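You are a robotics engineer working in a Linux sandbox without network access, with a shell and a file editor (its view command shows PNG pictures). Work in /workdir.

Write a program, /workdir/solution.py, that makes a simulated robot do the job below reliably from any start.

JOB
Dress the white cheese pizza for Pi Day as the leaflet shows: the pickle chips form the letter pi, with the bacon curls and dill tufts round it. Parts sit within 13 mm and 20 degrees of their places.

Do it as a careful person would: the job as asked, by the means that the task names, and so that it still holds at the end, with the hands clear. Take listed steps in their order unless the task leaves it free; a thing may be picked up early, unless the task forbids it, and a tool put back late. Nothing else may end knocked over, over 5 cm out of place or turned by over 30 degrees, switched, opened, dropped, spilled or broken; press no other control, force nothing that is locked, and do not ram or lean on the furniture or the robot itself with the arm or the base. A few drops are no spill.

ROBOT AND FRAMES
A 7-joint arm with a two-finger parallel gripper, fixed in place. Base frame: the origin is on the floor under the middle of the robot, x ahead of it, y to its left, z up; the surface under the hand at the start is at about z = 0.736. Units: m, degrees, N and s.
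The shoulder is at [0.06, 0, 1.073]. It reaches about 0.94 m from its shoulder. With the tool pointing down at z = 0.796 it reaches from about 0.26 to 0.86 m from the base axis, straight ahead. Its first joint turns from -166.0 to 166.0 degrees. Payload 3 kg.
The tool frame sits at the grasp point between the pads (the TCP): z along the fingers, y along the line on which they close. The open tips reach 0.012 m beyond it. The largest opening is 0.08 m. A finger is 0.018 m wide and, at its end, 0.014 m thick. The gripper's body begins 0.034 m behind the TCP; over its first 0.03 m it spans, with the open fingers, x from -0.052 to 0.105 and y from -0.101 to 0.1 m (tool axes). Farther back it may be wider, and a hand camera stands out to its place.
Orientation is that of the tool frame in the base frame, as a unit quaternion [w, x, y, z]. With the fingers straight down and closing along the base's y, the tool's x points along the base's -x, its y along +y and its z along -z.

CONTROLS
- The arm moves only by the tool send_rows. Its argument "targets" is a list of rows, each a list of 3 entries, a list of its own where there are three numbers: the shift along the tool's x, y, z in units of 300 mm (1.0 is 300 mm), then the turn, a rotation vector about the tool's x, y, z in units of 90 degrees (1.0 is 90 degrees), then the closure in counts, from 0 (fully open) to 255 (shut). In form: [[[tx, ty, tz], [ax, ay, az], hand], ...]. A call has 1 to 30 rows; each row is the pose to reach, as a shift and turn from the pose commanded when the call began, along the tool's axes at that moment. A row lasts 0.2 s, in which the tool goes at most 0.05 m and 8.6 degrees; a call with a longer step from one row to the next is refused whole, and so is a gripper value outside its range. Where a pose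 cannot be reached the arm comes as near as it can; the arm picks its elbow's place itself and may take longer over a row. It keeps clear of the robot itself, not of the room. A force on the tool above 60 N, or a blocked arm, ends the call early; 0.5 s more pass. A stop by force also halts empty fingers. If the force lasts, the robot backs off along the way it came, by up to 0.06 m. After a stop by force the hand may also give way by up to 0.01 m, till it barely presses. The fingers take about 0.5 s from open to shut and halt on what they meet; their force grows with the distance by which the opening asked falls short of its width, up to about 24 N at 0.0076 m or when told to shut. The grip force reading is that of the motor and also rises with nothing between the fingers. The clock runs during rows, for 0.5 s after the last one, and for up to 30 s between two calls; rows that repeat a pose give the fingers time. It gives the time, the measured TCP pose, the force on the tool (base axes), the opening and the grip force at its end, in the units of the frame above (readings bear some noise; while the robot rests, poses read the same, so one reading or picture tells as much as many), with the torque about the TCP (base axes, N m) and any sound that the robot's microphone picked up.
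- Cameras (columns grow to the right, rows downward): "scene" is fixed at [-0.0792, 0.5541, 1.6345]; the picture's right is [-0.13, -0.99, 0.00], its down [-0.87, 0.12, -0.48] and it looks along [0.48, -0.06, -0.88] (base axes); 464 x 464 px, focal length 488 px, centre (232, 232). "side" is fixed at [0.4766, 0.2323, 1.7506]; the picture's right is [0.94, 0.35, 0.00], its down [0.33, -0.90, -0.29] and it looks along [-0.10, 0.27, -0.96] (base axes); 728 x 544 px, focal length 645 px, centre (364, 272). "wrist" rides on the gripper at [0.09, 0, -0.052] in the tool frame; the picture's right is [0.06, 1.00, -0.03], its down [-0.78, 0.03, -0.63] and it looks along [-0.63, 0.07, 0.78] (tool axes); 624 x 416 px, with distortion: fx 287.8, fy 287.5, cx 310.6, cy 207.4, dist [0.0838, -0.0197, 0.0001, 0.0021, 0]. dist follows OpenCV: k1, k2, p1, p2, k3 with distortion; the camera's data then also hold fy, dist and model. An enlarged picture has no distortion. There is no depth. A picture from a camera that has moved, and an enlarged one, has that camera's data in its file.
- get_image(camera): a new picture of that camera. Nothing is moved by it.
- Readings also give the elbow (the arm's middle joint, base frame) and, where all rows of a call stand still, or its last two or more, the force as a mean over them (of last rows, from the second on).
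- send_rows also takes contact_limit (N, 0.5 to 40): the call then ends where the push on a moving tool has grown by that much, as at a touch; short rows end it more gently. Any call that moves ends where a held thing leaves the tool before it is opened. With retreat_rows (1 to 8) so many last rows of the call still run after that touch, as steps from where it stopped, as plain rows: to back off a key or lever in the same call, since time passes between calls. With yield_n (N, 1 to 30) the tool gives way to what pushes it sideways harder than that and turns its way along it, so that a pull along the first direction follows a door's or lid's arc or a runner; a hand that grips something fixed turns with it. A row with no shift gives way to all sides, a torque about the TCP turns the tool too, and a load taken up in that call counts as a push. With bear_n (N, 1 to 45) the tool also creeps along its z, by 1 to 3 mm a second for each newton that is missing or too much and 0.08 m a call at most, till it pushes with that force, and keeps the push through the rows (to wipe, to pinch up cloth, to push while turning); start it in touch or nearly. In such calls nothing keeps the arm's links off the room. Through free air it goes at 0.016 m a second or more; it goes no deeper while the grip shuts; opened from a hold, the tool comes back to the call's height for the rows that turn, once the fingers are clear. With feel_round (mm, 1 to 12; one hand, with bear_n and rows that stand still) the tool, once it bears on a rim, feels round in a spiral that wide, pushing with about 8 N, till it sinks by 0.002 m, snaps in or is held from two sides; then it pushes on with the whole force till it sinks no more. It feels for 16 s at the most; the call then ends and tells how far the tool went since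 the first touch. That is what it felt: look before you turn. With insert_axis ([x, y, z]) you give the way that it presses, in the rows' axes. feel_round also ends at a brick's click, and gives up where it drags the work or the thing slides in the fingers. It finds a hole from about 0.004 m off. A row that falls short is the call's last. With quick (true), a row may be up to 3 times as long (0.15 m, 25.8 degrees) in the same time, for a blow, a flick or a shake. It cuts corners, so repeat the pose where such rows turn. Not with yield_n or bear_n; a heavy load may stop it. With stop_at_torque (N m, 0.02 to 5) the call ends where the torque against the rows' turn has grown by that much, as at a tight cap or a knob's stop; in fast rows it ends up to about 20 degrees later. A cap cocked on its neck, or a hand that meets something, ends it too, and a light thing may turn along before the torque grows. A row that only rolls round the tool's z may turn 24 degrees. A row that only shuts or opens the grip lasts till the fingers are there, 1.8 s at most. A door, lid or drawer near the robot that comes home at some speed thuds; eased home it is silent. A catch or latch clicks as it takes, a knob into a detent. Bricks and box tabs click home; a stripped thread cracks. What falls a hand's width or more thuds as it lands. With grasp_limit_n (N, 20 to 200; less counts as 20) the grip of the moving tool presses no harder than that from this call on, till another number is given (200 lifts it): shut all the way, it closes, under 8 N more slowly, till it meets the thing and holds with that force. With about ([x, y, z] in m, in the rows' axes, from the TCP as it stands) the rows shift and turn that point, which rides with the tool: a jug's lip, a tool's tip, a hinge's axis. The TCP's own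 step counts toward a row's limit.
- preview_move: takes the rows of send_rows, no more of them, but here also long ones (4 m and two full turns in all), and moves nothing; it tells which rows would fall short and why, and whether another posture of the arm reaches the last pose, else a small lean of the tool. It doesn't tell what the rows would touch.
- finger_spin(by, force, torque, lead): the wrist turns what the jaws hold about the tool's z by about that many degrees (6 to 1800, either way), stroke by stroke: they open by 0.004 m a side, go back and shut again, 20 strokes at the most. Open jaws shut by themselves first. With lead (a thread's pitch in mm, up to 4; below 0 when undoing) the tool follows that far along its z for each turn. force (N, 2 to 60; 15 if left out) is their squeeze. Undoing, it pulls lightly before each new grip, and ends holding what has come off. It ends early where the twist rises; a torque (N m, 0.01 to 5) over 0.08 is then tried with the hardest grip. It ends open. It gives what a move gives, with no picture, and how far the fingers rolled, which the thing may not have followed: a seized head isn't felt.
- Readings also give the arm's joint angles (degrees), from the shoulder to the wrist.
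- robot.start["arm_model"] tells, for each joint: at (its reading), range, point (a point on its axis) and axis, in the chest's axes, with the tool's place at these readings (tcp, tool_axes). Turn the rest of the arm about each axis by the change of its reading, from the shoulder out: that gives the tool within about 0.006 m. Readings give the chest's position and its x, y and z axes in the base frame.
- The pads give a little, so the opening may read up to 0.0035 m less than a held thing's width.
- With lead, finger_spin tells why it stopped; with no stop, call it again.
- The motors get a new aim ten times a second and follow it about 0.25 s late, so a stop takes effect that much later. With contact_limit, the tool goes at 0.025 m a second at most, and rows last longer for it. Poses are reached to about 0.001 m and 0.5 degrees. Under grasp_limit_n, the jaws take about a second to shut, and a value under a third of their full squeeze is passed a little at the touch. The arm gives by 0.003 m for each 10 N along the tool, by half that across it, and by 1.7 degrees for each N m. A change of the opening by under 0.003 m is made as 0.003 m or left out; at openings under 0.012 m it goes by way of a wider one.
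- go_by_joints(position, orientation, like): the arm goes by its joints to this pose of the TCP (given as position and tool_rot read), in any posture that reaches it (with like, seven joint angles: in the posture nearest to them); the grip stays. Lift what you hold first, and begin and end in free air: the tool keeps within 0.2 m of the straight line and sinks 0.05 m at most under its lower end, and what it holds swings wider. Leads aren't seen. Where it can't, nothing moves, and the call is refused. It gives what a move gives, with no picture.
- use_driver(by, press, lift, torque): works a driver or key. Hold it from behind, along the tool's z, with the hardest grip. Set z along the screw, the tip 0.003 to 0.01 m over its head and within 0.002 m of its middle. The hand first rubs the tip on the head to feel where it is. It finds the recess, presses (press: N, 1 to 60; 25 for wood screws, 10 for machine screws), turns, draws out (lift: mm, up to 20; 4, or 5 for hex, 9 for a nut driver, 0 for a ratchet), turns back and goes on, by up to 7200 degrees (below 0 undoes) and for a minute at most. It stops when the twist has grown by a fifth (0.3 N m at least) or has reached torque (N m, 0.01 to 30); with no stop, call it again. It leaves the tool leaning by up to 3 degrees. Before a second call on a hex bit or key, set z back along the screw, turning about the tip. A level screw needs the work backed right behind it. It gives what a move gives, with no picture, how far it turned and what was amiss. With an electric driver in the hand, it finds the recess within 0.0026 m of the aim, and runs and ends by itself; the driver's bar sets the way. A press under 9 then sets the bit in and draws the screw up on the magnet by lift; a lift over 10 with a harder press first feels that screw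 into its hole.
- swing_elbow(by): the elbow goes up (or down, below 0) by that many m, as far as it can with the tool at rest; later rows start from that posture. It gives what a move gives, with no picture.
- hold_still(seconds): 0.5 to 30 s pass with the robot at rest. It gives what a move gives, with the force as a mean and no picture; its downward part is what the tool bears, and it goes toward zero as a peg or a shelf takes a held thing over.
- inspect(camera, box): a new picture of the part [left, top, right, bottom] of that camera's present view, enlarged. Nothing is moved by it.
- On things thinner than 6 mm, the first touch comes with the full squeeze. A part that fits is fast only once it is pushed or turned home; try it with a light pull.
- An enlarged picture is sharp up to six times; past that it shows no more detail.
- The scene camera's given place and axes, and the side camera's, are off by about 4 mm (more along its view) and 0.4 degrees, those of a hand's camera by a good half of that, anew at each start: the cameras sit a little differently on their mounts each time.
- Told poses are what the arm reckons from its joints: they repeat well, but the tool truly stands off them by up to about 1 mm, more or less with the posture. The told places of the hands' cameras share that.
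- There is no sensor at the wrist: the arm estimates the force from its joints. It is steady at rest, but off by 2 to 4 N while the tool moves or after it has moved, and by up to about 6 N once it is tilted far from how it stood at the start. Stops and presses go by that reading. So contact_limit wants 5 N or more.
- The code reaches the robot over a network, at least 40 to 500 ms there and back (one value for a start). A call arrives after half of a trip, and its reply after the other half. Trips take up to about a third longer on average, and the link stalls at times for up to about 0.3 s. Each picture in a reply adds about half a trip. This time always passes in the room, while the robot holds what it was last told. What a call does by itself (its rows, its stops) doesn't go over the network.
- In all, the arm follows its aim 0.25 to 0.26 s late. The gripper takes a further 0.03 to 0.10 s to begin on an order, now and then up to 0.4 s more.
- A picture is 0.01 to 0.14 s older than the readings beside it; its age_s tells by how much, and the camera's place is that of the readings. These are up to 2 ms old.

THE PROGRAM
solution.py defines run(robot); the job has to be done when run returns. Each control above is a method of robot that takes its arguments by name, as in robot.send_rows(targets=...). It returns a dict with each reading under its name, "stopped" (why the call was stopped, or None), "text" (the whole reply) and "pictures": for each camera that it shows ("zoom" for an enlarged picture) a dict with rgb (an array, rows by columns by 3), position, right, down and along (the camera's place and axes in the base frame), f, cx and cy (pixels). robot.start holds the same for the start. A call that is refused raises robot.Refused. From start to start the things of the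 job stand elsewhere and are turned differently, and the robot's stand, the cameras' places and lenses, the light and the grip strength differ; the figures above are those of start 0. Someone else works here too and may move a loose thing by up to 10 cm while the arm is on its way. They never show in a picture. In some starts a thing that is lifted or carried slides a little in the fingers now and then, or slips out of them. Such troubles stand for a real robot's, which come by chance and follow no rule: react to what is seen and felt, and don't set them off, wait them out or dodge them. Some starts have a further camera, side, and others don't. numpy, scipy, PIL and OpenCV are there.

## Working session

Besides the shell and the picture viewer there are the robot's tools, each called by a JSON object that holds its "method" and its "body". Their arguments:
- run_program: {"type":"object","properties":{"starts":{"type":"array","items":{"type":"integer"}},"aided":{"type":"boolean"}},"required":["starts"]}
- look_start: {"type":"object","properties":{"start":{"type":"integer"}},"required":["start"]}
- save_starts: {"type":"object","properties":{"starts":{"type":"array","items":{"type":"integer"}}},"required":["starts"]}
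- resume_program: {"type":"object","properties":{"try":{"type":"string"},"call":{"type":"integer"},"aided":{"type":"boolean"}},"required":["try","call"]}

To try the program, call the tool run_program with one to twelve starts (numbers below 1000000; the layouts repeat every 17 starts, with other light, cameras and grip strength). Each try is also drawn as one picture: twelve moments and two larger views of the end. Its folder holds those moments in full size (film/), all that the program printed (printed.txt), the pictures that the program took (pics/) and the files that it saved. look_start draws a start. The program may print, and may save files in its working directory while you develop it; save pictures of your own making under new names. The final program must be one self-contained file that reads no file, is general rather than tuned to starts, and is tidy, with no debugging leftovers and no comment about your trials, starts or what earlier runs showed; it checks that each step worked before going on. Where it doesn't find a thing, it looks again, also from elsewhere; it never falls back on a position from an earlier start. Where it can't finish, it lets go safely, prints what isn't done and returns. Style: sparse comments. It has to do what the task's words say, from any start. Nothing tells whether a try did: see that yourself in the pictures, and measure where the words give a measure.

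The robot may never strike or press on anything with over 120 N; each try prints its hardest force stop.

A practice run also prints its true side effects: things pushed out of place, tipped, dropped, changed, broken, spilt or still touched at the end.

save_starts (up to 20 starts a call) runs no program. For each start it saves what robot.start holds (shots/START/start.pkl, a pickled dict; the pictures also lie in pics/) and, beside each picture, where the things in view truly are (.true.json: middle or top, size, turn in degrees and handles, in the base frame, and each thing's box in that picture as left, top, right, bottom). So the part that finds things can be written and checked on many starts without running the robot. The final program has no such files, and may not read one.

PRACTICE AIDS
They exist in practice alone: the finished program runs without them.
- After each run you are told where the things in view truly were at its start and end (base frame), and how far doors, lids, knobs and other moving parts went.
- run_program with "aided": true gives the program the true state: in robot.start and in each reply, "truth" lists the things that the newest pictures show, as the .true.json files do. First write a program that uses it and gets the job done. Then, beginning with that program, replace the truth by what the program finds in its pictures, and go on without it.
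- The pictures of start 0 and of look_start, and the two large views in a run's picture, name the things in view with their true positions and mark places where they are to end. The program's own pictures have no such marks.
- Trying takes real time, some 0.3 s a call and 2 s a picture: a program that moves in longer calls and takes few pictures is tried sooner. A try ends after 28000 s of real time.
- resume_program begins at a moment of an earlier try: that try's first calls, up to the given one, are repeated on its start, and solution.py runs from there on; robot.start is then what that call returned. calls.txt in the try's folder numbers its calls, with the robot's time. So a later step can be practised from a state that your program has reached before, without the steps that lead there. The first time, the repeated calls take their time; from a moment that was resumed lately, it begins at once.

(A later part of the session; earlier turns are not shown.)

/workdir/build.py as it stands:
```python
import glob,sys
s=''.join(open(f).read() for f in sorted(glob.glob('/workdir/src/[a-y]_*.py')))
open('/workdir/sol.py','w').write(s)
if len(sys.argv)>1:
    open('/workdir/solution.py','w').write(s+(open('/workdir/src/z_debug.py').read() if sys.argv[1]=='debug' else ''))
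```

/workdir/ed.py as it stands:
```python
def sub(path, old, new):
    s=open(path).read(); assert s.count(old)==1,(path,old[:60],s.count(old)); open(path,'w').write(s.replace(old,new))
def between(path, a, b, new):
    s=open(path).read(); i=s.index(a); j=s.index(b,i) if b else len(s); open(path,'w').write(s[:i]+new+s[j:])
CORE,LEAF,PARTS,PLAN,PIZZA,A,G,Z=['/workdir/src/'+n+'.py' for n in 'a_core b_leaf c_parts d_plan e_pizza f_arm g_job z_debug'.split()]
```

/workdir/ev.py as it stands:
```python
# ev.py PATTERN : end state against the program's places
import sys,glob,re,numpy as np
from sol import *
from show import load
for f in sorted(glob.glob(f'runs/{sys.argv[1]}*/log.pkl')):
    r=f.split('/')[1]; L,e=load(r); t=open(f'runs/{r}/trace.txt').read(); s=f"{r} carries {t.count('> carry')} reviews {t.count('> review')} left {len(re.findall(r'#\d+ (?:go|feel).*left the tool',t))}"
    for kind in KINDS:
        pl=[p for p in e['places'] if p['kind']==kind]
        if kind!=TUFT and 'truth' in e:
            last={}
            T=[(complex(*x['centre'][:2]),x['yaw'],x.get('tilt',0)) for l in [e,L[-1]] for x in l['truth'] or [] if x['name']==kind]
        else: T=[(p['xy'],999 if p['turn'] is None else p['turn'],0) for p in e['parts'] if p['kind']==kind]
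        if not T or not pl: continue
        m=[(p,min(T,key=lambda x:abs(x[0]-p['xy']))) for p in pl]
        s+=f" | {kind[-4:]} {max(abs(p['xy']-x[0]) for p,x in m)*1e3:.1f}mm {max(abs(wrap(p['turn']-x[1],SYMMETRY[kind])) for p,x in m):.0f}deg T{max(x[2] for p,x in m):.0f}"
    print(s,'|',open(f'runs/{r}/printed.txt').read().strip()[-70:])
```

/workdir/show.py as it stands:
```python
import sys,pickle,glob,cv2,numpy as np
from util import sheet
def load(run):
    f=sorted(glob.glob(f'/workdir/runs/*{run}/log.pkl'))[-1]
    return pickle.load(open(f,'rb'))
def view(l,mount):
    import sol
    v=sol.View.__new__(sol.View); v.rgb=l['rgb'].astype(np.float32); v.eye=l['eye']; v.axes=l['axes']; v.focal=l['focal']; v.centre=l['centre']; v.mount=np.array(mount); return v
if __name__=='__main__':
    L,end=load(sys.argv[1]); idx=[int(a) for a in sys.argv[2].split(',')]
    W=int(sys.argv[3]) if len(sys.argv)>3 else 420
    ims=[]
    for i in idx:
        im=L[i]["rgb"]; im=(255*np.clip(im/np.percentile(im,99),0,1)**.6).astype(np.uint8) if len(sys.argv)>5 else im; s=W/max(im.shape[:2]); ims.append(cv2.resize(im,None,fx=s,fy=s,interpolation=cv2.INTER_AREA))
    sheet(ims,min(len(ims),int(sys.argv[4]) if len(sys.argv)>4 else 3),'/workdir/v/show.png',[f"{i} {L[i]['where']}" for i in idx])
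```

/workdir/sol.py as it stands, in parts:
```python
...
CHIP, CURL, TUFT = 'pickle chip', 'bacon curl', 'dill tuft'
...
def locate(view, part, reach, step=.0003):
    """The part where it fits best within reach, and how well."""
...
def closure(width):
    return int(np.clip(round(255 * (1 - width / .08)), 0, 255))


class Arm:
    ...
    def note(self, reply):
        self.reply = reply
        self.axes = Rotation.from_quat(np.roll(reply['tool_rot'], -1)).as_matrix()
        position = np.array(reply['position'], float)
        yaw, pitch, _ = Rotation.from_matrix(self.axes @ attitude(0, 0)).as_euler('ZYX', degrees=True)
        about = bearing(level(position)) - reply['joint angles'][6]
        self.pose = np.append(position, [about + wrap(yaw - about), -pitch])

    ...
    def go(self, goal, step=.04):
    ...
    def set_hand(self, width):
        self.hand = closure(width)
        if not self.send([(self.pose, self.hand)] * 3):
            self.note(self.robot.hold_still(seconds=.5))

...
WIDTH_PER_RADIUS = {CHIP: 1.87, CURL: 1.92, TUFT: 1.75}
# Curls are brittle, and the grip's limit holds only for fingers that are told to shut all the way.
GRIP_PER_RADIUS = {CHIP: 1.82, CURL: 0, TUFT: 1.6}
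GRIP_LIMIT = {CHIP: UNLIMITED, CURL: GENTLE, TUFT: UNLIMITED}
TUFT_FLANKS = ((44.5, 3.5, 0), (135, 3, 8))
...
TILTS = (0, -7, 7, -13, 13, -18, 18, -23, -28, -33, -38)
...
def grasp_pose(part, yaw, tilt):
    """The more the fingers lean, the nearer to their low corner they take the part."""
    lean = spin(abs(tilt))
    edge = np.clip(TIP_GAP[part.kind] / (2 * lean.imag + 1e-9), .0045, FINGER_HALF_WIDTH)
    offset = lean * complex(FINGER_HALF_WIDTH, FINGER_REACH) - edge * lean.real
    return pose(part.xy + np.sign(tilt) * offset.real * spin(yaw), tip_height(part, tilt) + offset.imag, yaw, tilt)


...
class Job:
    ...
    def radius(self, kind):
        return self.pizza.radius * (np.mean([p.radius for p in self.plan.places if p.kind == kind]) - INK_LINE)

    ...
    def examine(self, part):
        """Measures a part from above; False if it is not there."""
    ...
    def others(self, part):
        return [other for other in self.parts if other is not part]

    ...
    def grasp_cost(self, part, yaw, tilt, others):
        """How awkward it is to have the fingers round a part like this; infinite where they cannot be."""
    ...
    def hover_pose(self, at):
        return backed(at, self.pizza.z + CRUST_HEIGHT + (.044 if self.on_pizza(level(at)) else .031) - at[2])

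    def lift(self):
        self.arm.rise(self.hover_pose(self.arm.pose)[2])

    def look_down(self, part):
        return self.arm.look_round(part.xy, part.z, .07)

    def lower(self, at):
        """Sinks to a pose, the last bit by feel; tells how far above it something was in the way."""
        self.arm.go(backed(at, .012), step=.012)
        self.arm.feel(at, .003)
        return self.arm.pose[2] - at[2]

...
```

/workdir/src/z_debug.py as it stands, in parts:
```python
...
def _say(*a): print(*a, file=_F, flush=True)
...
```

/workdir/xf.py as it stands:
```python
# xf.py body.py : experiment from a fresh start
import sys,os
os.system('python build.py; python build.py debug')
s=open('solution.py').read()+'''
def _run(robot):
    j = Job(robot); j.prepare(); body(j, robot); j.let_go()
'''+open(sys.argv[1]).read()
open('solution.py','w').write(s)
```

```bash
cd /workdir && python ev.py 056; python tr.py 056_start73 | grep "^C curl" | cut -c1-200; for s in 67 69 70 71 72 73; do echo $s $(grep -h "set_hand w.*/0.0 " runs/056_start$s/trace.txt | awk '{print $1,$3,$4}'); done; grep -m1 -A16 "> carry  <curl" runs/056_start73/trace.txt | cut -c1-200;  python tr.py 056_start73 | grep "^C chip" | grep -o " f[0-9.]*" | tr '\n' ' '
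```

```text
056_start67 carries 19 reviews 3 left 0 | chip 6.3mm 4deg T0 | curl 2.2mm 2deg T0 | tuft 4.4mm 4deg T0 | The pizza is dressed.
056_start69 carries 19 reviews 3 left 0 | chip 6.0mm 3deg T0 | curl 2.9mm 1deg T0 | tuft 5.0mm 2deg T0 | The pizza is dressed.
056_start70 carries 21 reviews 4 left 0 | chip 6.7mm 3deg T0 | curl 4.1mm 11deg T0 | tuft 5.1mm 2deg T0 | The pizza is dressed.
056_start71 carries 22 reviews 4 left 0 | chip 4.7mm 3deg T0 | curl 4.6mm 4deg T0 | tuft 4.8mm 2deg T0 | The pizza is dressed.
056_start72 carries 23 reviews 3 left 0 | chip 3.5mm 5deg T0 | curl 3.4mm 2deg T0 | tuft 6.2mm 1deg T0 | The pizza is dressed.
056_start73 carries 29 reviews 4 left 0 | chip 4.9mm 3deg T0 | curl 4.5mm 163deg T0 | tuft 409.3mm 66deg T0 | parts could not be put right. Not done: 1 x bacon curl, 3 x dill tuft.
C curl .665,.335 t221 > .574,.495 c2.3 y59>182 @389s V90:.84/1 f15.6 V91:.20/29 V93:.79/1
C curl .715,.375 t151 > .420,.524 c1.3 y156>-11 @411s V95:.84/0 f17.0 V96:.31/30 #297feel:TOUCH V98:.65/3
C curl .785,.416 t230 > .671,.345 c8.2 y56>56 tilt18 @438s V100:.77/1 f16.3 V101:.23/16 V102:.65/3
C curl .671,.342 t230 > .524,.621 c0.8 y-13>102 @458s V103:.69/3 f16.6 V104:.20/25 #326feel:TOUCH V106:.60/1
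C curl .575,.495 t17 > .578,.499 c3.6 y178>146 @518s V125:.75/2 f16.9 V126:.30/15 V128:.77/1
C curl .423,.526 tNone > .264,.582 c0.2 y145>161 @549s V134:.60/3 f17.1 V135:.29/22 V136:.71/1
C curl .527,.622 tNone > .224,.608 c0.1 y95>117 @587s V146:.65/3 f17.6 V147:.19/17 V148:.61/3
C curl .266,.583 tNone > .270,.590 c0.0 y116>116 @624s V159:.71/1 f15.6 V160:.24/29 V161:.61/1
C curl .271,.591 t115 > .421,.523 c1.0 y116>-14 @657s V171:.62/2 f17.9 V172:.19/13 V174:.64/2
C curl .226,.609 tNone > .264,.582 c0.0 y121>117 @690s V180:.60/3 f17.3 V181:.19/15 V182:.61/2
C curl .266,.583 t194 > .523,.622 c1.2 y76>227 @715s V186:.61/2 f16.1 V187:.16/28 V189:.53/4
C curl .421,.523 tNone > .264,.584 c0.2 y141>157 @785s V212:.58/3 f17.5 V213:.32/14 V214:.64/2
C curl .265,.584 tNone > .264,.584 c0.0 y117>117 @822s V225:.61/2 f17.4 V226:.25/30 V227:.57/2
C curl .266,.584 t66 > .420,.523 c0.8 y225>144 @842s V230:.58/3 f16.7 V231:.17/6 V233:.51/3
67 #245 w21.1/0.0 f16.5 #261 w20.8/0.0 f15.2 #277 w21.1/0.0 f15.2
69 #252 w19.4/0.0 f17.1 #268 w18.7/0.0 f18.1 #284 w18.4/0.0 f16.9
70 #245 w20.1/0.0 f18.1 #261 w20.4/0.0 f17.5 #277 w20.4/0.0 f17.5 #290 w20.4/0.0 f17.1 #323 w20.4/0.0 f18.4
71 #291 w20.4/0.0 f17.3 #307 w20.3/0.0 f18.0 #323 w20.2/0.0 f17.2
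72 #302 w19.0/0.0 f18.6 #318 w18.7/0.0 f17.5 #334 w19.2/0.0 f16.4
73 #275 w20.0/0.0 f15.6 #291 w18.4/0.0 f17.0 #307 w20.0/0.0 f16.3 #320 w19.6/0.0 f16.6 #367 w19.2/0.0 f16.9 #391 w18.0/0.0 f17.1 #422 w18.0/0.0 f17.6 #455 w19.6/0.0 f15.6 #486 w18.0/0.0 f17.9 #510 w17.6/0.0 f17.3 #529 w18.4/0.0 f16.1 #584 w17.6/0.0 f17.5 #617 w19.2/0.0 f17.4 #634 w17.2/0.0 f16.7
> carry  <curl 0.6651,0.3358 z0.7407 t221> <curl 0.5741,0.4956 z0.7588 t344> c2.3 y59>182 tilt0 drop0 @389s
    locate[pick] V90 fit 0.84 off -0.3+0.6j
  lower  [ 0.6648  0.3364  0.7567 59.0316  0.    ] -> -0.0003
    #275 set_hand w20.0/0.0 f15.6 F[-0. -0.  1.] q[ 26  51   4  90  -5  40 -27]  
    locate[pick] V91 fit 0.20 off -28.8+2.7j
  pick  <curl 0.6651,0.3358 z0.7407 t221> 59.0316 0 -> True
  pizza_stayed  V92 0.5741+0.4956j -> True
  lower  [  0.5741   0.4956   0.7763 182.0316   0.    ] -> 0.0005
    #282 set_hand w27.2/27.0 f0.0 F[1. 2. 0.] q[  22   56   27   83  -30   48 -122]  
    locate[carry] V93 fit 0.79 off -0.9-0.6j
  carry  -> True
> examine  <curl 0.7155,0.3760 z0.7407 tNone> @409s
    locate[examine] V94 fit 0.79 off 0.0-0.3j
  examine  -> True
> carry  <curl 0.7155,0.3757 z0.7407 t151> <curl 0.4208,0.5245 z0.7588 t344> c1.3 y156>-11 tilt0 drop0 @411s
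    locate[pick] V95 fit 0.84 off 0.0-0.3j
  lower  [  0.7155   0.3754   0.7567 155.8224   0.    ] -> -0.0001
 f1.4  f3.1  f14.3  f2.8  f2.5  f3.8  f2.0  f1.9  f1.1  f2.1  f3.9  f1.9  f2.1  f0.9  f3.5 
```

```bash
cd /workdir && python show.py 056_start73 89,90,93,94,95,98,99,100,102,106,124,133 330 4 g; python tr.py 056_start73 | grep -A3 "@458s" | cut -c1-200
```

```text
C curl .671,.342 t230 > .524,.621 c0.8 y-13>102 @458s V103:.69/3 f16.6 V104:.20/25 #326feel:TOUCH V106:.60/1
review  @478s measure_pizza V108 <pizza 0.5005,0.5404 z0.7588 R0.1522 t345.0> survey parts [13, 3, 3] unknown 3 boards 2
examine  <curl .575,.496 t345> @494s V115:.79/2
examine  <curl .525,.623 t345> @498s V116:.61/1 V117:.66/0 V118:.65/1 V119:.64/1
```

View /workdir/v/show.png

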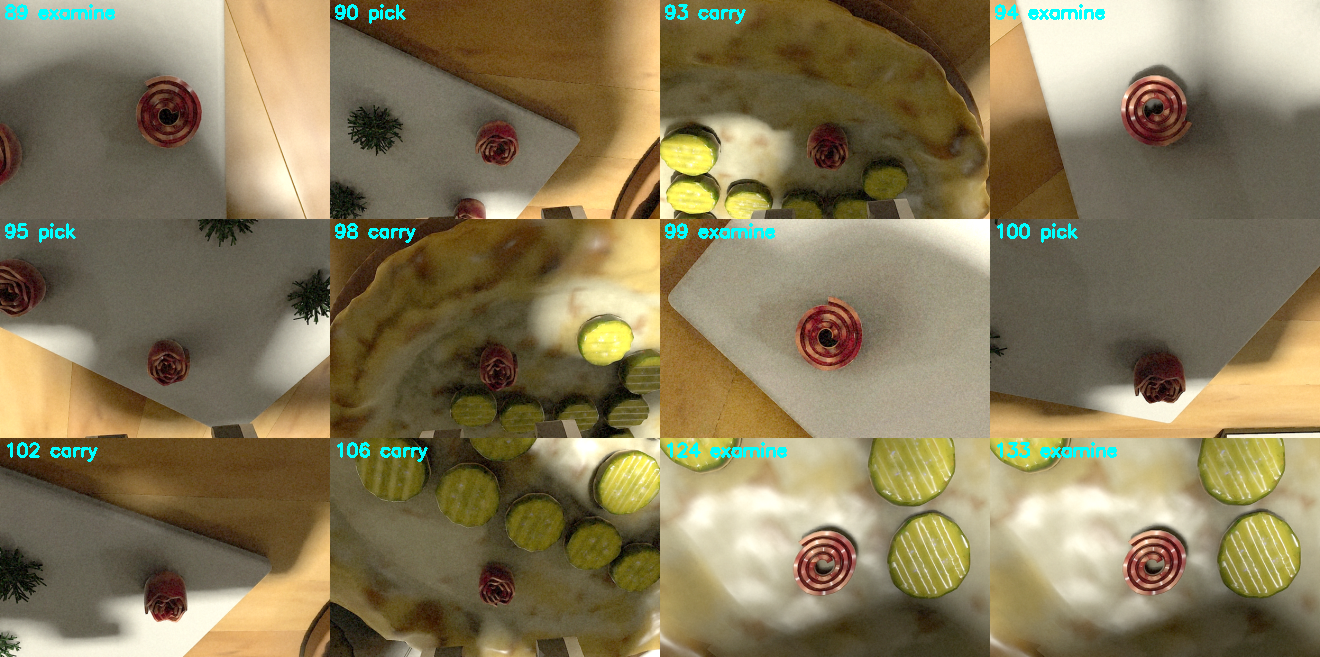

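```bash
cd /workdir && sed -n 286,293p runs/056_start73/calls.txt; cat > solution.py <<'E'
def run(robot):
    def rows(hs, dz=0, **k):
        return robot.send_rows(targets=[[[0, 0, dz], [0, 0, 0], int(h)] for h in hs], **k)
    def s(r): return f"{r['width']*1e3:.1f}/{r['grip_force']:.0f}" + 'L' * bool(r['stopped'])
    print(s(robot.start), list(robot.preview_move(targets=[[[0,0,0],[0,0,0],150]])), list(robot.inspect(camera='wrist', box=[300,200,340,240])))
    rows([140] * 2, grasp_limit_n=200)
    def probe(n):
        out = []
        for k in range(n):
            rows([156] * 2); out.append(s(rows([193] * 3)))
        print('probe', *out)
    probe(5)
    for k in range(3):
        rows([(156, 100, 40)[k]] * 2, grasp_limit_n=20)
        r = rows([255], .004 * (-1) ** (k + 1)); t0 = r['clock']; out = [s(r)]
        for _ in range(12):
            r = robot.inspect(camera='wrist', box=[300, 200, 340, 240])
            if 'width' in r: out.append(f"{r['clock']-t0:.2f}:" + s(r))
        out.append(s(robot.hold_still(seconds=1))); out.append(s(robot.hold_still(seconds=8)))
        print(*out)
    rows([140] * 2); rows([140] * 2, grasp_limit_n=200)
    probe(3)
    rows([140] * 3)
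E
```

```text
286 411.2 s inspect
287 413.7 s send_rows
288 413.8 s inspect
289 415.5 s send_rows
290 417.3 s send_rows
291 419.1 s send_rows
292 421.1 s send_rows
293 421.2 s inspect
```

{"method": "resume_program", "body": {"try": "056_start73", "call": 290}}

```text
start 73: the program ran to its end; ended at 487 s after 70 calls; force stops 0; side effects: pi bacon broken; the hand isn't clear of pi bacon; picture: runs/057_start73/film.png
truly, at the start (base frame, m): pickle chip middle [0.27, 0.586, 0.745], turned -28.0 degrees; pickle chip middle [0.215, 0.619, 0.745], turned -75.0 degrees; pickle chip middle [0.164, 0.652, 0.745], turned 164.0 degrees; pickle chip middle [0.116, 0.687, 0.745], turned -129.0 degrees; pickle chip middle [0.304, 0.64, 0.745], turned 110.0 degrees; pickle chip middle [0.252, 0.671, 0.745], turned -36.0 degrees; pickle chip middle [0.199, 0.704, 0.745], turned -13.0 degrees; pickle chip middle [0.148, 0.742, 0.745], turned 170.0 degrees; pickle chip middle [0.339, 0.692, 0.745], turned -131.0 degrees; pickle chip middle [0.288, 0.725, 0.745], turned 153.0 degrees; pickle chip middle [0.234, 0.756, 0.745], turned -32.0 degrees; pickle chip middle [0.182, 0.792, 0.745], turned -96.0 degrees; pickle chip middle [0.373, 0.742, 0.745], turned -160.0 degrees; bacon curl middle [0.665, 0.337, 0.747], turned -137.0 degrees; bacon curl middle [0.716, 0.375, 0.747], turned 151.0 degrees; bacon curl middle [0.785, 0.418, 0.747], turned -129.0 degrees
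truly, at the end (base frame, m): pickle chip middle [0.422, 0.582, 0.765], turned -14.0 degrees; pickle chip middle [0.451, 0.604, 0.765], turned -14.0 degrees; pickle chip middle [0.545, 0.463, 0.765], turned 162.0 degrees; pickle chip middle [0.574, 0.568, 0.765], turned 167.0 degrees; pickle chip middle [0.519, 0.481, 0.765], turned 166.0 degrees; pickle chip middle [0.511, 0.585, 0.765], turned -14.0 degrees; pickle chip middle [0.542, 0.576, 0.765], turned -13.0 degrees; pickle chip middle [0.464, 0.528, 0.765], turned 167.0 degrees; pickle chip middle [0.48, 0.593, 0.765], turned 165.0 degrees; pickle chip middle [0.448, 0.502, 0.765], turned 166.0 degrees; pickle chip middle [0.522, 0.514, 0.765], turned -14.0 degrees; pickle chip middle [0.474, 0.562, 0.765], turned 167.0 degrees; pickle chip middle [0.532, 0.546, 0.765], turned 163.0 degrees; bacon curl middle [0.573, 0.496, 0.767], turned -13.0 degrees; bacon curl middle [0.715, 0.376, 0.747], turned 150.0 degrees; bacon curl middle [0.785, 0.418, 0.747], turned -129.0 degrees
31.2/0 ['stopped', 'text', 'every row is in reach', 'pictures'] ['stopped', 'text', '10.32 times; it has an f, cx and cy of its own', 'pictures']
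probe 21.6/10 20.8/12 20.8/11 21.2/11 21.2/10
19.6/16 18.0/17 18.0/17
20.8/0 17.6/17 17.6/17
38.8/0 17.6/18 17.6/18
probe 18.8/6 18.8/6 18.8/6
```

```bash
cd /workdir && cat > x8.py <<'E'
def body(j, robot):
    a = j.arm
    def s(): return f"{a.reply['width']*1e3:.1f}/{a.reply['grip_force']:.0f}"
    a.set_hand(0); a.note(robot.hold_still(seconds=1)); _say('X full', s(), f'r{j.radius(CURL)*1e3:.1f}'); a.set_hand(.08)
    for part, d in zip(sorted((p for p in j.parts if p.kind == CURL), key=lambda p: abs(p.xy)), (5, 87, 140)):
        j.examine(part)
        if part.turn is None: continue
        cost, yaw, tilt = min((j.grasp_cost(part, y, t, j.others(part)) + abs(t), y, t) for y in part.turn + d + 180 * np.arange(-4, 3) for t in TILTS)
        if cost == np.inf: continue
        a.hand = closure(2 * part.radius + .008)
        a.go(j.hover_pose(grasp_pose(part, yaw, tilt)))
        part.xy = locate(j.look_down(part), part, .012)[0].xy
        j.lower(grasp_pose(part, yaw, tilt))
        out = []; last = None
        for w in 1.66 * part.radius - .00063 * np.arange(16):
            a.set_hand(w); o = s(); f = a.reply['grip_force']; a.note(robot.hold_still(seconds=2))
            out.append(f'{w*1e3:.1f}:' * (not out) + o + ('>' + s()) * (abs(f - a.reply['grip_force']) > 2))
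            f = a.reply['grip_force']; wd = a.reply['width']
            a.set_hand(2 * part.radius + .008)
            if last and wd < last - .0016 or f < 1: out.append('CRUSH'); break
            last = wd
        _say('X', d, tilt, *out)
        j.lift()
E
python xf.py x8.py
```

```text
(no output)
```

{"method": "run_program", "body": {"starts": [73,67,33], "aided": true}}

```text
start 73: the program ran to its end; ended at 374 s after 212 calls; force stops 0; side effects: pi bacon broken; pi bacon broken; pi bacon broken; picture: runs/058_start73/film.png
truly, at the start (base frame, m): pickle chip middle [0.27, 0.586, 0.745], turned -28.0 degrees; pickle chip middle [0.215, 0.619, 0.745], turned -75.0 degrees; pickle chip middle [0.164, 0.652, 0.745], turned 164.0 degrees; pickle chip middle [0.116, 0.687, 0.745], turned -129.0 degrees; pickle chip middle [0.304, 0.64, 0.745], turned 110.0 degrees; pickle chip middle [0.252, 0.671, 0.745], turned -36.0 degrees; pickle chip middle [0.199, 0.704, 0.745], turned -13.0 degrees; pickle chip middle [0.148, 0.742, 0.745], turned 170.0 degrees; pickle chip middle [0.339, 0.692, 0.745], turned -131.0 degrees; pickle chip middle [0.288, 0.725, 0.745], turned 153.0 degrees; pickle chip middle [0.234, 0.756, 0.745], turned -32.0 degrees; pickle chip middle [0.182, 0.792, 0.745], turned -96.0 degrees; pickle chip middle [0.373, 0.742, 0.745], turned -160.0 degrees; bacon curl middle [0.665, 0.337, 0.747], turned -137.0 degrees; bacon curl middle [0.716, 0.375, 0.747], turned 151.0 degrees; bacon curl middle [0.785, 0.418, 0.747], turned -129.0 degrees
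truly, at the end (base frame, m): pickle chip middle [0.27, 0.587, 0.745], turned -28.0 degrees; pickle chip middle [0.215, 0.619, 0.745], turned -75.0 degrees; pickle chip middle [0.164, 0.653, 0.745], turned 164.0 degrees; pickle chip middle [0.116, 0.687, 0.745], turned -129.0 degrees; pickle chip middle [0.304, 0.641, 0.745], turned 110.0 degrees; pickle chip middle [0.252, 0.671, 0.745], turned -36.0 degrees; pickle chip middle [0.199, 0.705, 0.746], turned -13.0 degrees; pickle chip middle [0.148, 0.742, 0.745], turned 170.0 degrees; pickle chip middle [0.339, 0.692, 0.745], turned -131.0 degrees; pickle chip middle [0.288, 0.726, 0.745], turned 153.0 degrees; pickle chip middle [0.234, 0.757, 0.746], turned -32.0 degrees; pickle chip middle [0.182, 0.792, 0.745], turned -96.0 degrees; pickle chip middle [0.373, 0.742, 0.745], turned -160.0 degrees; bacon curl middle [0.665, 0.337, 0.747], turned -144.0 degrees; bacon curl middle [0.716, 0.375, 0.747], turned 151.0 degrees; bacon curl middle [0.785, 0.417, 0.747], turned -125.0 degrees

start 67: the program ran to its end; ended at 377 s after 214 calls; force stops 0; side effects: pi bacon broken; pi bacon broken; pi bacon broken; picture: runs/058_start67/film.png
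truly, at the start (base frame, m): pickle chip middle [0.238, 0.563, 0.745], turned -24.0 degrees; pickle chip middle [0.189, 0.588, 0.745], turned -72.0 degrees; pickle chip middle [0.144, 0.614, 0.745], turned 168.0 degrees; pickle chip middle [0.101, 0.641, 0.745], turned -126.0 degrees; pickle chip middle [0.264, 0.61, 0.745], turned 113.0 degrees; pickle chip middle [0.219, 0.634, 0.745], turned -32.0 degrees; pickle chip middle [0.172, 0.66, 0.745], turned -10.0 degrees; pickle chip middle [0.126, 0.69, 0.745], turned 173.0 degrees; pickle chip middle [0.292, 0.656, 0.745], turned -128.0 degrees; pickle chip middle [0.247, 0.682, 0.745], turned 157.0 degrees; pickle chip middle [0.198, 0.706, 0.745], turned -29.0 degrees; pickle chip middle [0.152, 0.734, 0.745], turned -93.0 degrees; pickle chip middle [0.318, 0.701, 0.745], turned -156.0 degrees; bacon curl middle [0.622, 0.307, 0.748], turned 3.0 degrees; bacon curl middle [0.659, 0.348, 0.748], turned -53.0 degrees; bacon curl middle [0.731, 0.418, 0.748], turned 8.0 degrees
truly, at the end (base frame, m): pickle chip middle [0.238, 0.563, 0.745], turned -24.0 degrees; pickle chip middle [0.189, 0.588, 0.745], turned -72.0 degrees; pickle chip middle [0.144, 0.614, 0.745], turned 168.0 degrees; pickle chip middle [0.101, 0.641, 0.745], turned -126.0 degrees; pickle chip middle [0.264, 0.611, 0.745], turned 113.0 degrees; pickle chip middle [0.219, 0.635, 0.745], turned -32.0 degrees; pickle chip middle [0.172, 0.66, 0.745], turned -10.0 degrees; pickle chip middle [0.126, 0.69, 0.745], turned 173.0 degrees; pickle chip middle [0.292, 0.657, 0.745], turned -128.0 degrees; pickle chip middle [0.247, 0.683, 0.745], turned 157.0 degrees; pickle chip middle [0.199, 0.707, 0.745], turned -29.0 degrees; pickle chip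 middle [0.152, 0.734, 0.745], turned -93.0 degrees; pickle chip middle [0.318, 0.701, 0.745], turned -156.0 degrees; bacon curl middle [0.621, 0.309, 0.748], turned 1.0 degrees; bacon curl middle [0.661, 0.348, 0.748], turned -51.0 degrees; bacon curl middle [0.732, 0.419, 0.748], turned 6.0 degrees

start 33: the program ran to its end; ended at 380 s after 214 calls; force stops 0; side effects: none; picture: runs/058_start33/film.png
truly, at the start (base frame, m): pickle chip middle [0.238, 0.563, 0.745], turned -24.0 degrees; pickle chip middle [0.189, 0.588, 0.745], turned -72.0 degrees; pickle chip middle [0.144, 0.614, 0.745], turned 168.0 degrees; pickle chip middle [0.101, 0.641, 0.745], turned -126.0 degrees; pickle chip middle [0.264, 0.61, 0.745], turned 113.0 degrees; pickle chip middle [0.219, 0.634, 0.745], turned -32.0 degrees; pickle chip middle [0.172, 0.66, 0.745], turned -10.0 degrees; pickle chip middle [0.126, 0.69, 0.745], turned 173.0 degrees; pickle chip middle [0.292, 0.656, 0.745], turned -128.0 degrees; pickle chip middle [0.246, 0.682, 0.745], turned 157.0 degrees; pickle chip middle [0.198, 0.706, 0.745], turned -29.0 degrees; pickle chip middle [0.152, 0.734, 0.745], turned -93.0 degrees; pickle chip middle [0.318, 0.701, 0.745], turned -156.0 degrees; bacon curl middle [0.622, 0.307, 0.748], turned 3.0 degrees; bacon curl middle [0.659, 0.348, 0.748], turned -53.0 degrees; bacon curl middle [0.731, 0.418, 0.748], turned 8.0 degrees
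truly, at the end (base frame, m): pickle chip middle [0.239, 0.564, 0.745], turned -24.0 degrees; pickle chip middle [0.19, 0.589, 0.745], turned -72.0 degrees; pickle chip middle [0.144, 0.615, 0.745], turned 168.0 degrees; pickle chip middle [0.101, 0.642, 0.745], turned -125.0 degrees; pickle chip middle [0.264, 0.612, 0.745], turned 113.0 degrees; pickle chip middle [0.219, 0.635, 0.745], turned -32.0 degrees; pickle chip middle [0.172, 0.661, 0.745], turned -10.0 degrees; pickle chip middle [0.126, 0.691, 0.745], turned 173.0 degrees; pickle chip middle [0.292, 0.657, 0.745], turned -128.0 degrees; pickle chip middle [0.247, 0.683, 0.745], turned 157.0 degrees; pickle chip middle [0.199, 0.707, 0.745], turned -29.0 degrees; pickle chip middle [0.152, 0.735, 0.745], turned -93.0 degrees; pickle chip middle [0.318, 0.702, 0.745], turned -156.0 degrees; bacon curl middle [0.622, 0.309, 0.748], turned 2.0 degrees; bacon curl middle [0.661, 0.349, 0.748], turned -50.0 degrees; bacon curl middle [0.732, 0.418, 0.748], turned 7.0 degrees
```

```bash
cd /workdir && for d in runs/058_*; do echo $d; grep "^X" $d/trace.txt; done
```

```text
runs/058_start33
X full 0.0/35 r11.2
X 5 0 18.7:21.5/14 21.3/17 21.2/18 21.0/21 20.8/26 20.8/26 20.7/27 20.6/32 20.2/34 19.9/35 19.2/38 19.2/36 19.2/36 19.1/39 18.9/40 18.8/40
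X 87 0 18.7:21.5/13 21.2/17 21.1/18 20.9/21 20.7/27 20.7/26 20.7/27 20.5/31 20.4/35 19.7/38 19.5/39 19.5/37 19.2/40 19.1/39 19.0/40 19.0/40
X 140 0 18.7:21.2/12 21.0/17 20.9/18 20.8/21 20.7/22 20.6/26 20.6/27 20.4/31 20.2/34 20.1/35 19.0/42 18.4/44 18.6/37 18.6/36 18.5/41 18.5/43
runs/058_start67
X full 0.0/52 r11.2
X 5 0 18.5:19.5/16 19.2/21 19.0/25 17.7/19 17.7/22 17.2/22 16.9/28 16.4/33 15.6/28 15.1/25 14.8/37 14.3/33 14.0/41 13.8/43 13.0/38 13.0/44
X 87 0 18.5:19.8/16 19.5/22 18.7/17 18.5/22 17.9/22 17.7/30 16.9/27 16.6/34 16.1/34 15.3/33 14.8/34 14.3/40 14.0/43 13.3/40 13.3/41 13.0/44
X 140 0 18.5:20.0/21 19.2/16 18.7/16 18.5/26 17.4/18 17.2/26 16.9/34 16.4/27 16.1/35 15.6/39 14.8/34 14.3/35 13.8/40 13.8/44 13.5/41 13.0/41
runs/058_start73
X full 0.0/29 r11.4
X 5 0 19.0:20.8/14 20.8/14 19.6/13 19.2/17 18.8/17 18.0/18 18.0/20 17.2/20 17.2/21 16.4/24 16.4/20 16.0/21 15.6/22 14.8/22 14.8/24 13.2/21
X 87 0 19.0:20.0/10 20.0/12 19.6/15 19.6/14 18.0/12 18.0/15 17.6/17 17.2/16 16.4/15 16.0/21 16.0/21 14.8/18 14.8/21 14.0/24 14.0/22 14.0/22
X 140 -18 19.0:20.8/11 20.4/13 19.6/12 19.2/14 18.4/14 18.0/16 17.6/17 16.8/14 16.8/18 16.4/20 16.0/20 15.2/19 15.2/22 14.0/19 14.0/23 13.6/22
```

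```bash
cd /workdir && grep -m1 -A2 "lower" runs/058_start33/trace.txt | cut -c1-120; cat > solution.py <<'E'
import numpy as np
def run(robot):
    F = open('trace.txt', 'w'); rng = np.random.default_rng(1)
    def rows(hs, dz=0, **k):
        return robot.send_rows(targets=[[[0, 0, dz], [0, 0, 0], int(h)] for h in hs], **k)
    def s(r): return f"{r['width']*1e3-20:.1f}/{r['grip_force']:.0f}" + 'L' * bool(r['stopped'])
    for name, limit, seq in (('plain', 200, (0, 0, 0)), ('nudge', 200, (0, 4, 4)), ('back', 200, (0, -4, -4)), ('limit', 20, (0, 0, 0))):
        print(name, file=F)
        for h in range(182, 194):
            out = []
            for k in range(6):
                rows([rng.integers(150, 168)] * 2, grasp_limit_n=limit)
                out.append(s(rows([h + d for d in seq] + [h + seq[-1]] * 3)))
            print(f'{80*(1-h/255)-20:.1f}:', *out, file=F, flush=True)
    rows([140] * 3)
E
```

```text
  lower  [0.6225 0.3088 0.7577 7.     0.    ] -> -0.0004
    #51 set_hand w21.5/18.5 f14.3 F[1. 1. 1.] q[ 17  45  12 104 -15  33  32]  
    #53 set_hand w30.4/30.4 f0.0 F[ 1.  0. -0.] q[ 17  45  12 103 -16  34  32]  
```

{"method": "resume_program", "body": {"try": "058_start33", "call": 50}}

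```text
start 33: the program ran to its end; ended at 1072 s after 577 calls; force stops 0; side effects: the hand isn't clear of pi bacon; picture: runs/059_start33/film.png
truly, at the start (base frame, m): pickle chip middle [0.238, 0.563, 0.745], turned -24.0 degrees; pickle chip middle [0.189, 0.588, 0.745], turned -72.0 degrees; pickle chip middle [0.144, 0.614, 0.745], turned 168.0 degrees; pickle chip middle [0.101, 0.641, 0.745], turned -126.0 degrees; pickle chip middle [0.264, 0.61, 0.745], turned 113.0 degrees; pickle chip middle [0.219, 0.634, 0.745], turned -32.0 degrees; pickle chip middle [0.172, 0.66, 0.745], turned -10.0 degrees; pickle chip middle [0.126, 0.69, 0.745], turned 173.0 degrees; pickle chip middle [0.292, 0.656, 0.745], turned -128.0 degrees; pickle chip middle [0.246, 0.682, 0.745], turned 157.0 degrees; pickle chip middle [0.198, 0.706, 0.745], turned -29.0 degrees; pickle chip middle [0.152, 0.734, 0.745], turned -93.0 degrees; pickle chip middle [0.318, 0.701, 0.745], turned -156.0 degrees; bacon curl middle [0.622, 0.307, 0.748], turned 3.0 degrees; bacon curl middle [0.659, 0.348, 0.748], turned -53.0 degrees; bacon curl middle [0.731, 0.418, 0.748], turned 8.0 degrees
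truly, at the end (base frame, m): pickle chip middle [0.239, 0.564, 0.745], turned -24.0 degrees; pickle chip middle [0.19, 0.589, 0.745], turned -72.0 degrees; pickle chip middle [0.144, 0.615, 0.745], turned 168.0 degrees; pickle chip middle [0.101, 0.642, 0.745], turned -125.0 degrees; pickle chip middle [0.264, 0.612, 0.745], turned 113.0 degrees; pickle chip middle [0.219, 0.635, 0.745], turned -32.0 degrees; pickle chip middle [0.172, 0.661, 0.745], turned -10.0 degrees; pickle chip middle [0.126, 0.691, 0.745], turned 173.0 degrees; pickle chip middle [0.292, 0.657, 0.745], turned -128.0 degrees; pickle chip middle [0.247, 0.683, 0.745], turned 157.0 degrees; pickle chip middle [0.199, 0.707, 0.745], turned -29.0 degrees; pickle chip middle [0.152, 0.735, 0.745], turned -93.0 degrees; pickle chip middle [0.318, 0.702, 0.745], turned -156.0 degrees; bacon curl middle [0.622, 0.308, 0.748], turned 1.0 degrees; bacon curl middle [0.659, 0.348, 0.748], turned -53.0 degrees; bacon curl middle [0.731, 0.418, 0.748], turned 8.0 degrees
```

```bash
cd /workdir && cat runs/059_*/trace.txt | sed 's/0\.\([0-9]\)/.\1/g'
```

```text
plain
2.9: 3.2/1 3.3/1 3.3/0 3.4/0 3.4/0 2.1/7
2.6: 2.8/3 3.1/1 2.0/8 2.0/9 2.0/8 2.0/8
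2.3: 2.7/3 .0/35 2.4/2 2.6/1 2.7/1 1.5/8
2.0: 2.2/3 1.5/8 1.5/8 1.5/9 1.5/9 1.5/8
1.6: 2.2/4 1.5/9 2.2/3 1.5/8 2.2/4 -.3/36
1.3: -.4/37 -.4/36 1.0/9 1.8/3 1.0/8 1.8/3
1.0: 1.7/4 1.6/4 1.6/4 1.6/4 1.6/5 1.6/5
.7: 1.6/4 1.6/5 1.6/5 1.6/4 1.6/4 1.6/5
.4: 1.6/4 1.6/4 1.6/5 1.6/4 1.6/5 1.6/4
.1: 1.2/8 1.5/6 1.5/4 1.5/6 1.5/5 1.5/6
-.2: 1.2/8 1.5/6 1.2/8 1.5/6 1.2/8 1.5/5
-.5: 1.2/8 1.1/9 1.0/9 1.0/9 1.0/9 1.0/9
nudge
2.9: 3.0/0 3.0/0 3.0/0 3.0/0 3.0/0 3.0/0
2.6: 3.0/0 3.0/0 3.0/0 3.0/0 3.0/0 3.0/0
2.3: -.4/37 2.6/0 2.6/0 2.6/0 2.6/0 2.6/0
2.0: 1.0/2L 2.6/0 2.6/0 2.6/0 2.6/0 2.6/0
1.6: -.6/38L 2.0/0L -.8/38L 1.0/4L 2.1/0 2.1/0
1.3: -.8/40L .9/6L -.9/38L -.9/39L -.9/39L -.9/38L
1.0: .9/6 1.0/5 1.0/6 1.0/6 1.0/5 .7/6L
.7: .8/6 .8/5 .8/7 .8/6 .8/6 .8/6
.4: -1.9/44L .4/5 -1.7/42L .1/6L .2/6 .4/5
.1: .2/6 .2/6 .2/6 .2/6 .2/6 .2/6
-.2: -.2/10 -.3/10 -.3/10 -.3/10 -.3/10 -.3/10
-.5: -.3/10 -.3/10 -.3/10 -.3/10 -.3/10 -.3/10
back
2.9: 2.7/0 2.7/0 2.7/0 2.7/0 2.7/0 2.7/0
2.6: 2.7/0 2.7/0 2.7/0 2.7/0 2.7/0 2.7/0
2.3: 2.7/0 2.7/0 2.7/0 2.7/0 2.7/0 2.7/0
2.0: 1.7/0 1.7/0 1.7/0 1.7/0 1.7/0 1.7/0
1.6: 1.7/0 1.7/0 1.7/0 1.7/0 1.7/0 1.7/0
1.3: 1.7/0 1.7/0 1.7/0 1.7/0 1.7/0 1.7/0
1.0: .9/1 1.0/0 1.1/0 1.2/0 1.2/0 1.2/0
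.7: 1.2/0 1.2/0 1.2/0 1.2/0 1.2/0 1.2/0
.4: .7/2 2.9/0 2.9/0 2.9/0 2.9/0 2.9/0
.1: .6/3 -.2/9 .5/3 1.6/0 .5/4 -.2/9
-.2: .5/3 .4/4 .4/4 .4/4 .4/5 .4/4
-.5: .4/5 .4/4 .4/4 .4/4 .4/4 .4/4
limit
2.9: 2.4/0 3.4/0 4.4/0 3.4/0 4.6/0 2.6/0
2.6: 3.5/0 1.5/0 2.6/0 2.6/0 2.6/0 1.5/0
2.3: 1.5/0 2.6/0 2.6/0 1.5/0 1.5/0 3.4/0
2.0: 1.7/0 1.6/0 2.6/0 2.6/0 1.7/0 1.7/0
1.6: .9/2 1.2/0 1.2/0 1.3/0 1.3/0 2.2/0
1.3: 1.1/1 3.1/0 .8/1 2.7/0 1.7/0 2.7/0
1.0: .9/1 1.0/1 1.1/0 1.1/1 .8/1 .9/1
.7: 1.0/1 .6/3 .8/2 1.0/0 1.0/1 2.0/0
.4: .6/3 -1.6/34 -.2/8 -.1/8 -.1/8 -.1/9
.1: .6/3 -.2/9 .5/4 1.8/0 .5/3 -1.7/36
-.2: .4/5 1.2/0 .4/4 .4/4 .4/4 .4/4
-.5: .4/5 .5/4 7.7/0L .4/4 .4/5 .4/5
```

```bash
cd /workdir && cat > solution.py <<'E'
import numpy as np
def run(robot):
    F = open('trace.txt', 'w'); rng = np.random.default_rng(1)
    def rows(hs, dz=0, **k):
        return robot.send_rows(targets=[[[0, 0, dz], [0, 0, 0], int(h)] for h in hs], **k)
    def s(r): return f"{r['width']*1e3:.1f}/{r['grip_force']:.0f}" + 'L' * bool(r['stopped'])
    for h in (192, 193, 191, 190, 189, 188, 187):
        out = []
        for k in range(10):
            rows([rng.integers(150, 168)] * 2)
            r = rows([h] * 6); out.append(s(r))
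            if r['grip_force'] < 1: break
        print(f'{80*(1-h/255):.1f}:', *out)
        if r['grip_force'] < 1: break
    rows([140] * 3)
E
```

```text
(no output)
```

{"method": "resume_program", "body": {"try": "049_start67", "call": 275}}

```text
start 67: the program ran to its end; ended at 412 s after 9 calls; force stops 0; side effects: pi bacon broken; the hand isn't clear of pi bacon; picture: runs/060_start67/film.png
truly, at the start (base frame, m): pickle chip middle [0.238, 0.563, 0.745], turned -24.0 degrees; pickle chip middle [0.189, 0.588, 0.745], turned -72.0 degrees; pickle chip middle [0.144, 0.614, 0.745], turned 168.0 degrees; pickle chip middle [0.101, 0.641, 0.745], turned -126.0 degrees; pickle chip middle [0.264, 0.61, 0.745], turned 113.0 degrees; pickle chip middle [0.219, 0.634, 0.745], turned -32.0 degrees; pickle chip middle [0.172, 0.66, 0.745], turned -10.0 degrees; pickle chip middle [0.126, 0.69, 0.745], turned 173.0 degrees; pickle chip middle [0.292, 0.656, 0.745], turned -128.0 degrees; pickle chip middle [0.247, 0.682, 0.745], turned 157.0 degrees; pickle chip middle [0.198, 0.706, 0.745], turned -29.0 degrees; pickle chip middle [0.152, 0.734, 0.745], turned -93.0 degrees; pickle chip middle [0.318, 0.701, 0.745], turned -156.0 degrees; bacon curl middle [0.622, 0.307, 0.748], turned 3.0 degrees; bacon curl middle [0.659, 0.348, 0.748], turned -53.0 degrees; bacon curl middle [0.731, 0.418, 0.748], turned 8.0 degrees
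truly, at the end (base frame, m): pickle chip middle [0.42, 0.539, 0.766], turned -6.0 degrees; pickle chip middle [0.445, 0.565, 0.766], turned -5.0 degrees; pickle chip middle [0.554, 0.44, 0.766], turned 170.0 degrees; pickle chip middle [0.527, 0.454, 0.766], turned 173.0 degrees; pickle chip middle [0.473, 0.557, 0.766], turned 174.0 degrees; pickle chip middle [0.537, 0.551, 0.766], turned -7.0 degrees; pickle chip middle [0.57, 0.546, 0.766], turned -6.0 degrees; pickle chip middle [0.506, 0.554, 0.766], turned 175.0 degrees; pickle chip middle [0.467, 0.495, 0.766], turned 174.0 degrees; pickle chip middle [0.457, 0.464, 0.766], turned 175.0 degrees; pickle chip middle [0.531, 0.518, 0.766], turned -6.0 degrees; pickle chip middle [0.526, 0.486, 0.766], turned 174.0 degrees; pickle chip middle [0.472, 0.525, 0.766], turned 175.0 degrees; bacon curl middle [0.579, 0.477, 0.769], turned -11.0 degrees; bacon curl middle [0.425, 0.482, 0.769], turned -5.0 degrees; bacon curl middle [0.732, 0.418, 0.748], turned 8.0 degrees
19.8: 21.1/11 20.8/15 15.6/38L 20.0/0
```

```bash
cd /workdir && cat > solution.py <<'E'
import numpy as np
def run(robot):
    F = open('trace.txt', 'w'); rng = np.random.default_rng(1)
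    def rows(hs, dz=0, **k):
        return robot.send_rows(targets=[[[0, 0, dz], [0, 0, 0], int(h)] for h in hs], **k)
    def s(r): return f"{r['width']*1e3:.1f}/{r['grip_force']:.0f}" + 'L' * bool(r['stopped'])
    for h in (196, 198, 201, 195, 194, 193, 192, 191, 190):
        out = []
        for k in range(10):
            rows([rng.integers(150, 168)] * 2, grasp_limit_n=20)
            r = rows([h] * 6); out.append(s(r))
            if r['grip_force'] < 1: break
        print(f'{80*(1-h/255):.1f}:', *out)
        if r['grip_force'] < 1: break
    rows([140] * 3)
E
```

```text
(no output)
```

{"method": "resume_program", "body": {"try": "049_start67", "call": 275}}

```text
start 67: the program ran to its end; ended at 672 s after 155 calls; force stops 0; side effects: pi bacon broken; the hand isn't clear of pi bacon; picture: runs/061_start67/film.png
truly, at the start (base frame, m): pickle chip middle [0.238, 0.563, 0.745], turned -24.0 degrees; pickle chip middle [0.189, 0.588, 0.745], turned -72.0 degrees; pickle chip middle [0.144, 0.614, 0.745], turned 168.0 degrees; pickle chip middle [0.101, 0.641, 0.745], turned -126.0 degrees; pickle chip middle [0.264, 0.61, 0.745], turned 113.0 degrees; pickle chip middle [0.219, 0.634, 0.745], turned -32.0 degrees; pickle chip middle [0.172, 0.66, 0.745], turned -10.0 degrees; pickle chip middle [0.126, 0.69, 0.745], turned 173.0 degrees; pickle chip middle [0.292, 0.656, 0.745], turned -128.0 degrees; pickle chip middle [0.247, 0.682, 0.745], turned 157.0 degrees; pickle chip middle [0.198, 0.706, 0.745], turned -29.0 degrees; pickle chip middle [0.152, 0.734, 0.745], turned -93.0 degrees; pickle chip middle [0.318, 0.701, 0.745], turned -156.0 degrees; bacon curl middle [0.622, 0.307, 0.748], turned 3.0 degrees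; bacon curl middle [0.659, 0.348, 0.748], turned -53.0 degrees; bacon curl middle [0.731, 0.418, 0.748], turned 8.0 degrees
truly, at the end (base frame, m): pickle chip middle [0.42, 0.539, 0.766], turned -6.0 degrees; pickle chip middle [0.445, 0.565, 0.766], turned -5.0 degrees; pickle chip middle [0.554, 0.44, 0.766], turned 170.0 degrees; pickle chip middle [0.527, 0.454, 0.766], turned 173.0 degrees; pickle chip middle [0.473, 0.557, 0.766], turned 174.0 degrees; pickle chip middle [0.537, 0.551, 0.766], turned -7.0 degrees; pickle chip middle [0.57, 0.546, 0.766], turned -6.0 degrees; pickle chip middle [0.506, 0.554, 0.766], turned 175.0 degrees; pickle chip middle [0.467, 0.495, 0.766], turned 174.0 degrees; pickle chip middle [0.457, 0.464, 0.766], turned 175.0 degrees; pickle chip middle [0.531, 0.518, 0.766], turned -6.0 degrees; pickle chip middle [0.526, 0.486, 0.766], turned 174.0 degrees; pickle chip middle [0.472, 0.525, 0.766], turned 175.0 degrees; bacon curl middle [0.579, 0.477, 0.769], turned -11.0 degrees; bacon curl middle [0.425, 0.482, 0.769], turned -5.0 degrees; bacon curl middle [0.732, 0.418, 0.748], turned 10.0 degrees
18.5: 21.3/12 21.3/12 21.3/13 21.3/13 20.8/18 21.1/15 21.1/15 20.8/17 21.1/15 21.1/17
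17.9: 20.8/17 21.1/15 21.1/14 20.8/17 21.1/15 21.1/14 21.1/16 21.3/13 21.3/14 21.3/13
16.9: 21.1/17 21.1/16 21.1/15 21.3/13 20.8/17 20.8/17 21.3/13 20.8/17 21.1/15 20.8/17
18.8: 21.1/15 21.3/12 21.3/13 21.3/13 20.8/17 20.8/17 20.8/17 21.1/15 21.3/13 20.8/17
19.1: 21.3/12 21.1/15 21.3/13 20.8/17 21.1/14 21.3/13 21.1/14 21.3/12 21.1/14 21.3/12
19.5: 21.1/15 21.1/16 20.8/17 21.1/14 20.8/17 21.1/15 21.1/15 21.1/14 21.1/15 20.8/17
19.8: 20.8/17 21.3/13 20.8/17 21.1/15 20.8/18 21.3/13 21.3/13 21.1/14 21.1/14 21.1/15
20.1: 21.1/15 21.3/11 21.3/13 21.3/13 21.1/15 21.3/12 19.5/0L
```

```bash
cd /workdir && python - <<'E'
from ed import *
between(G,"# Curls are brittle","GRIP_LIMIT =","# Curls are brittle, and the jaws jerk where the opening asked is only just under a part's width.\nGRIP_PER_RADIUS = {CHIP: 1.82, CURL: 1.68, TUFT: 1.6}\n")
between('x8.py',"        for w in 1.66","        _say('X', d","""        for k in range(4):
            a.set_hand(1.68 * part.radius); o = s(); f = a.reply['grip_force']; wd = a.reply['width']; a.note(robot.hold_still(seconds=4))
            out.append(f'{1680*part.radius:.1f}: ' * (not out) + o + ('>' + s()) * (abs(f - a.reply['grip_force']) > 2 or abs(wd - a.reply['width']) > .0005))
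            a.set_hand(2 * part.radius + .008 - .001 * k)
""")
sub('x8.py',"        a.hand = closure(2 * part.radius + .008)\n","        a.hand = closure(2 * part.radius + .008); a.grip_limit = 20\n")
E
python xf.py x8.py
```

```text
(no output)
```

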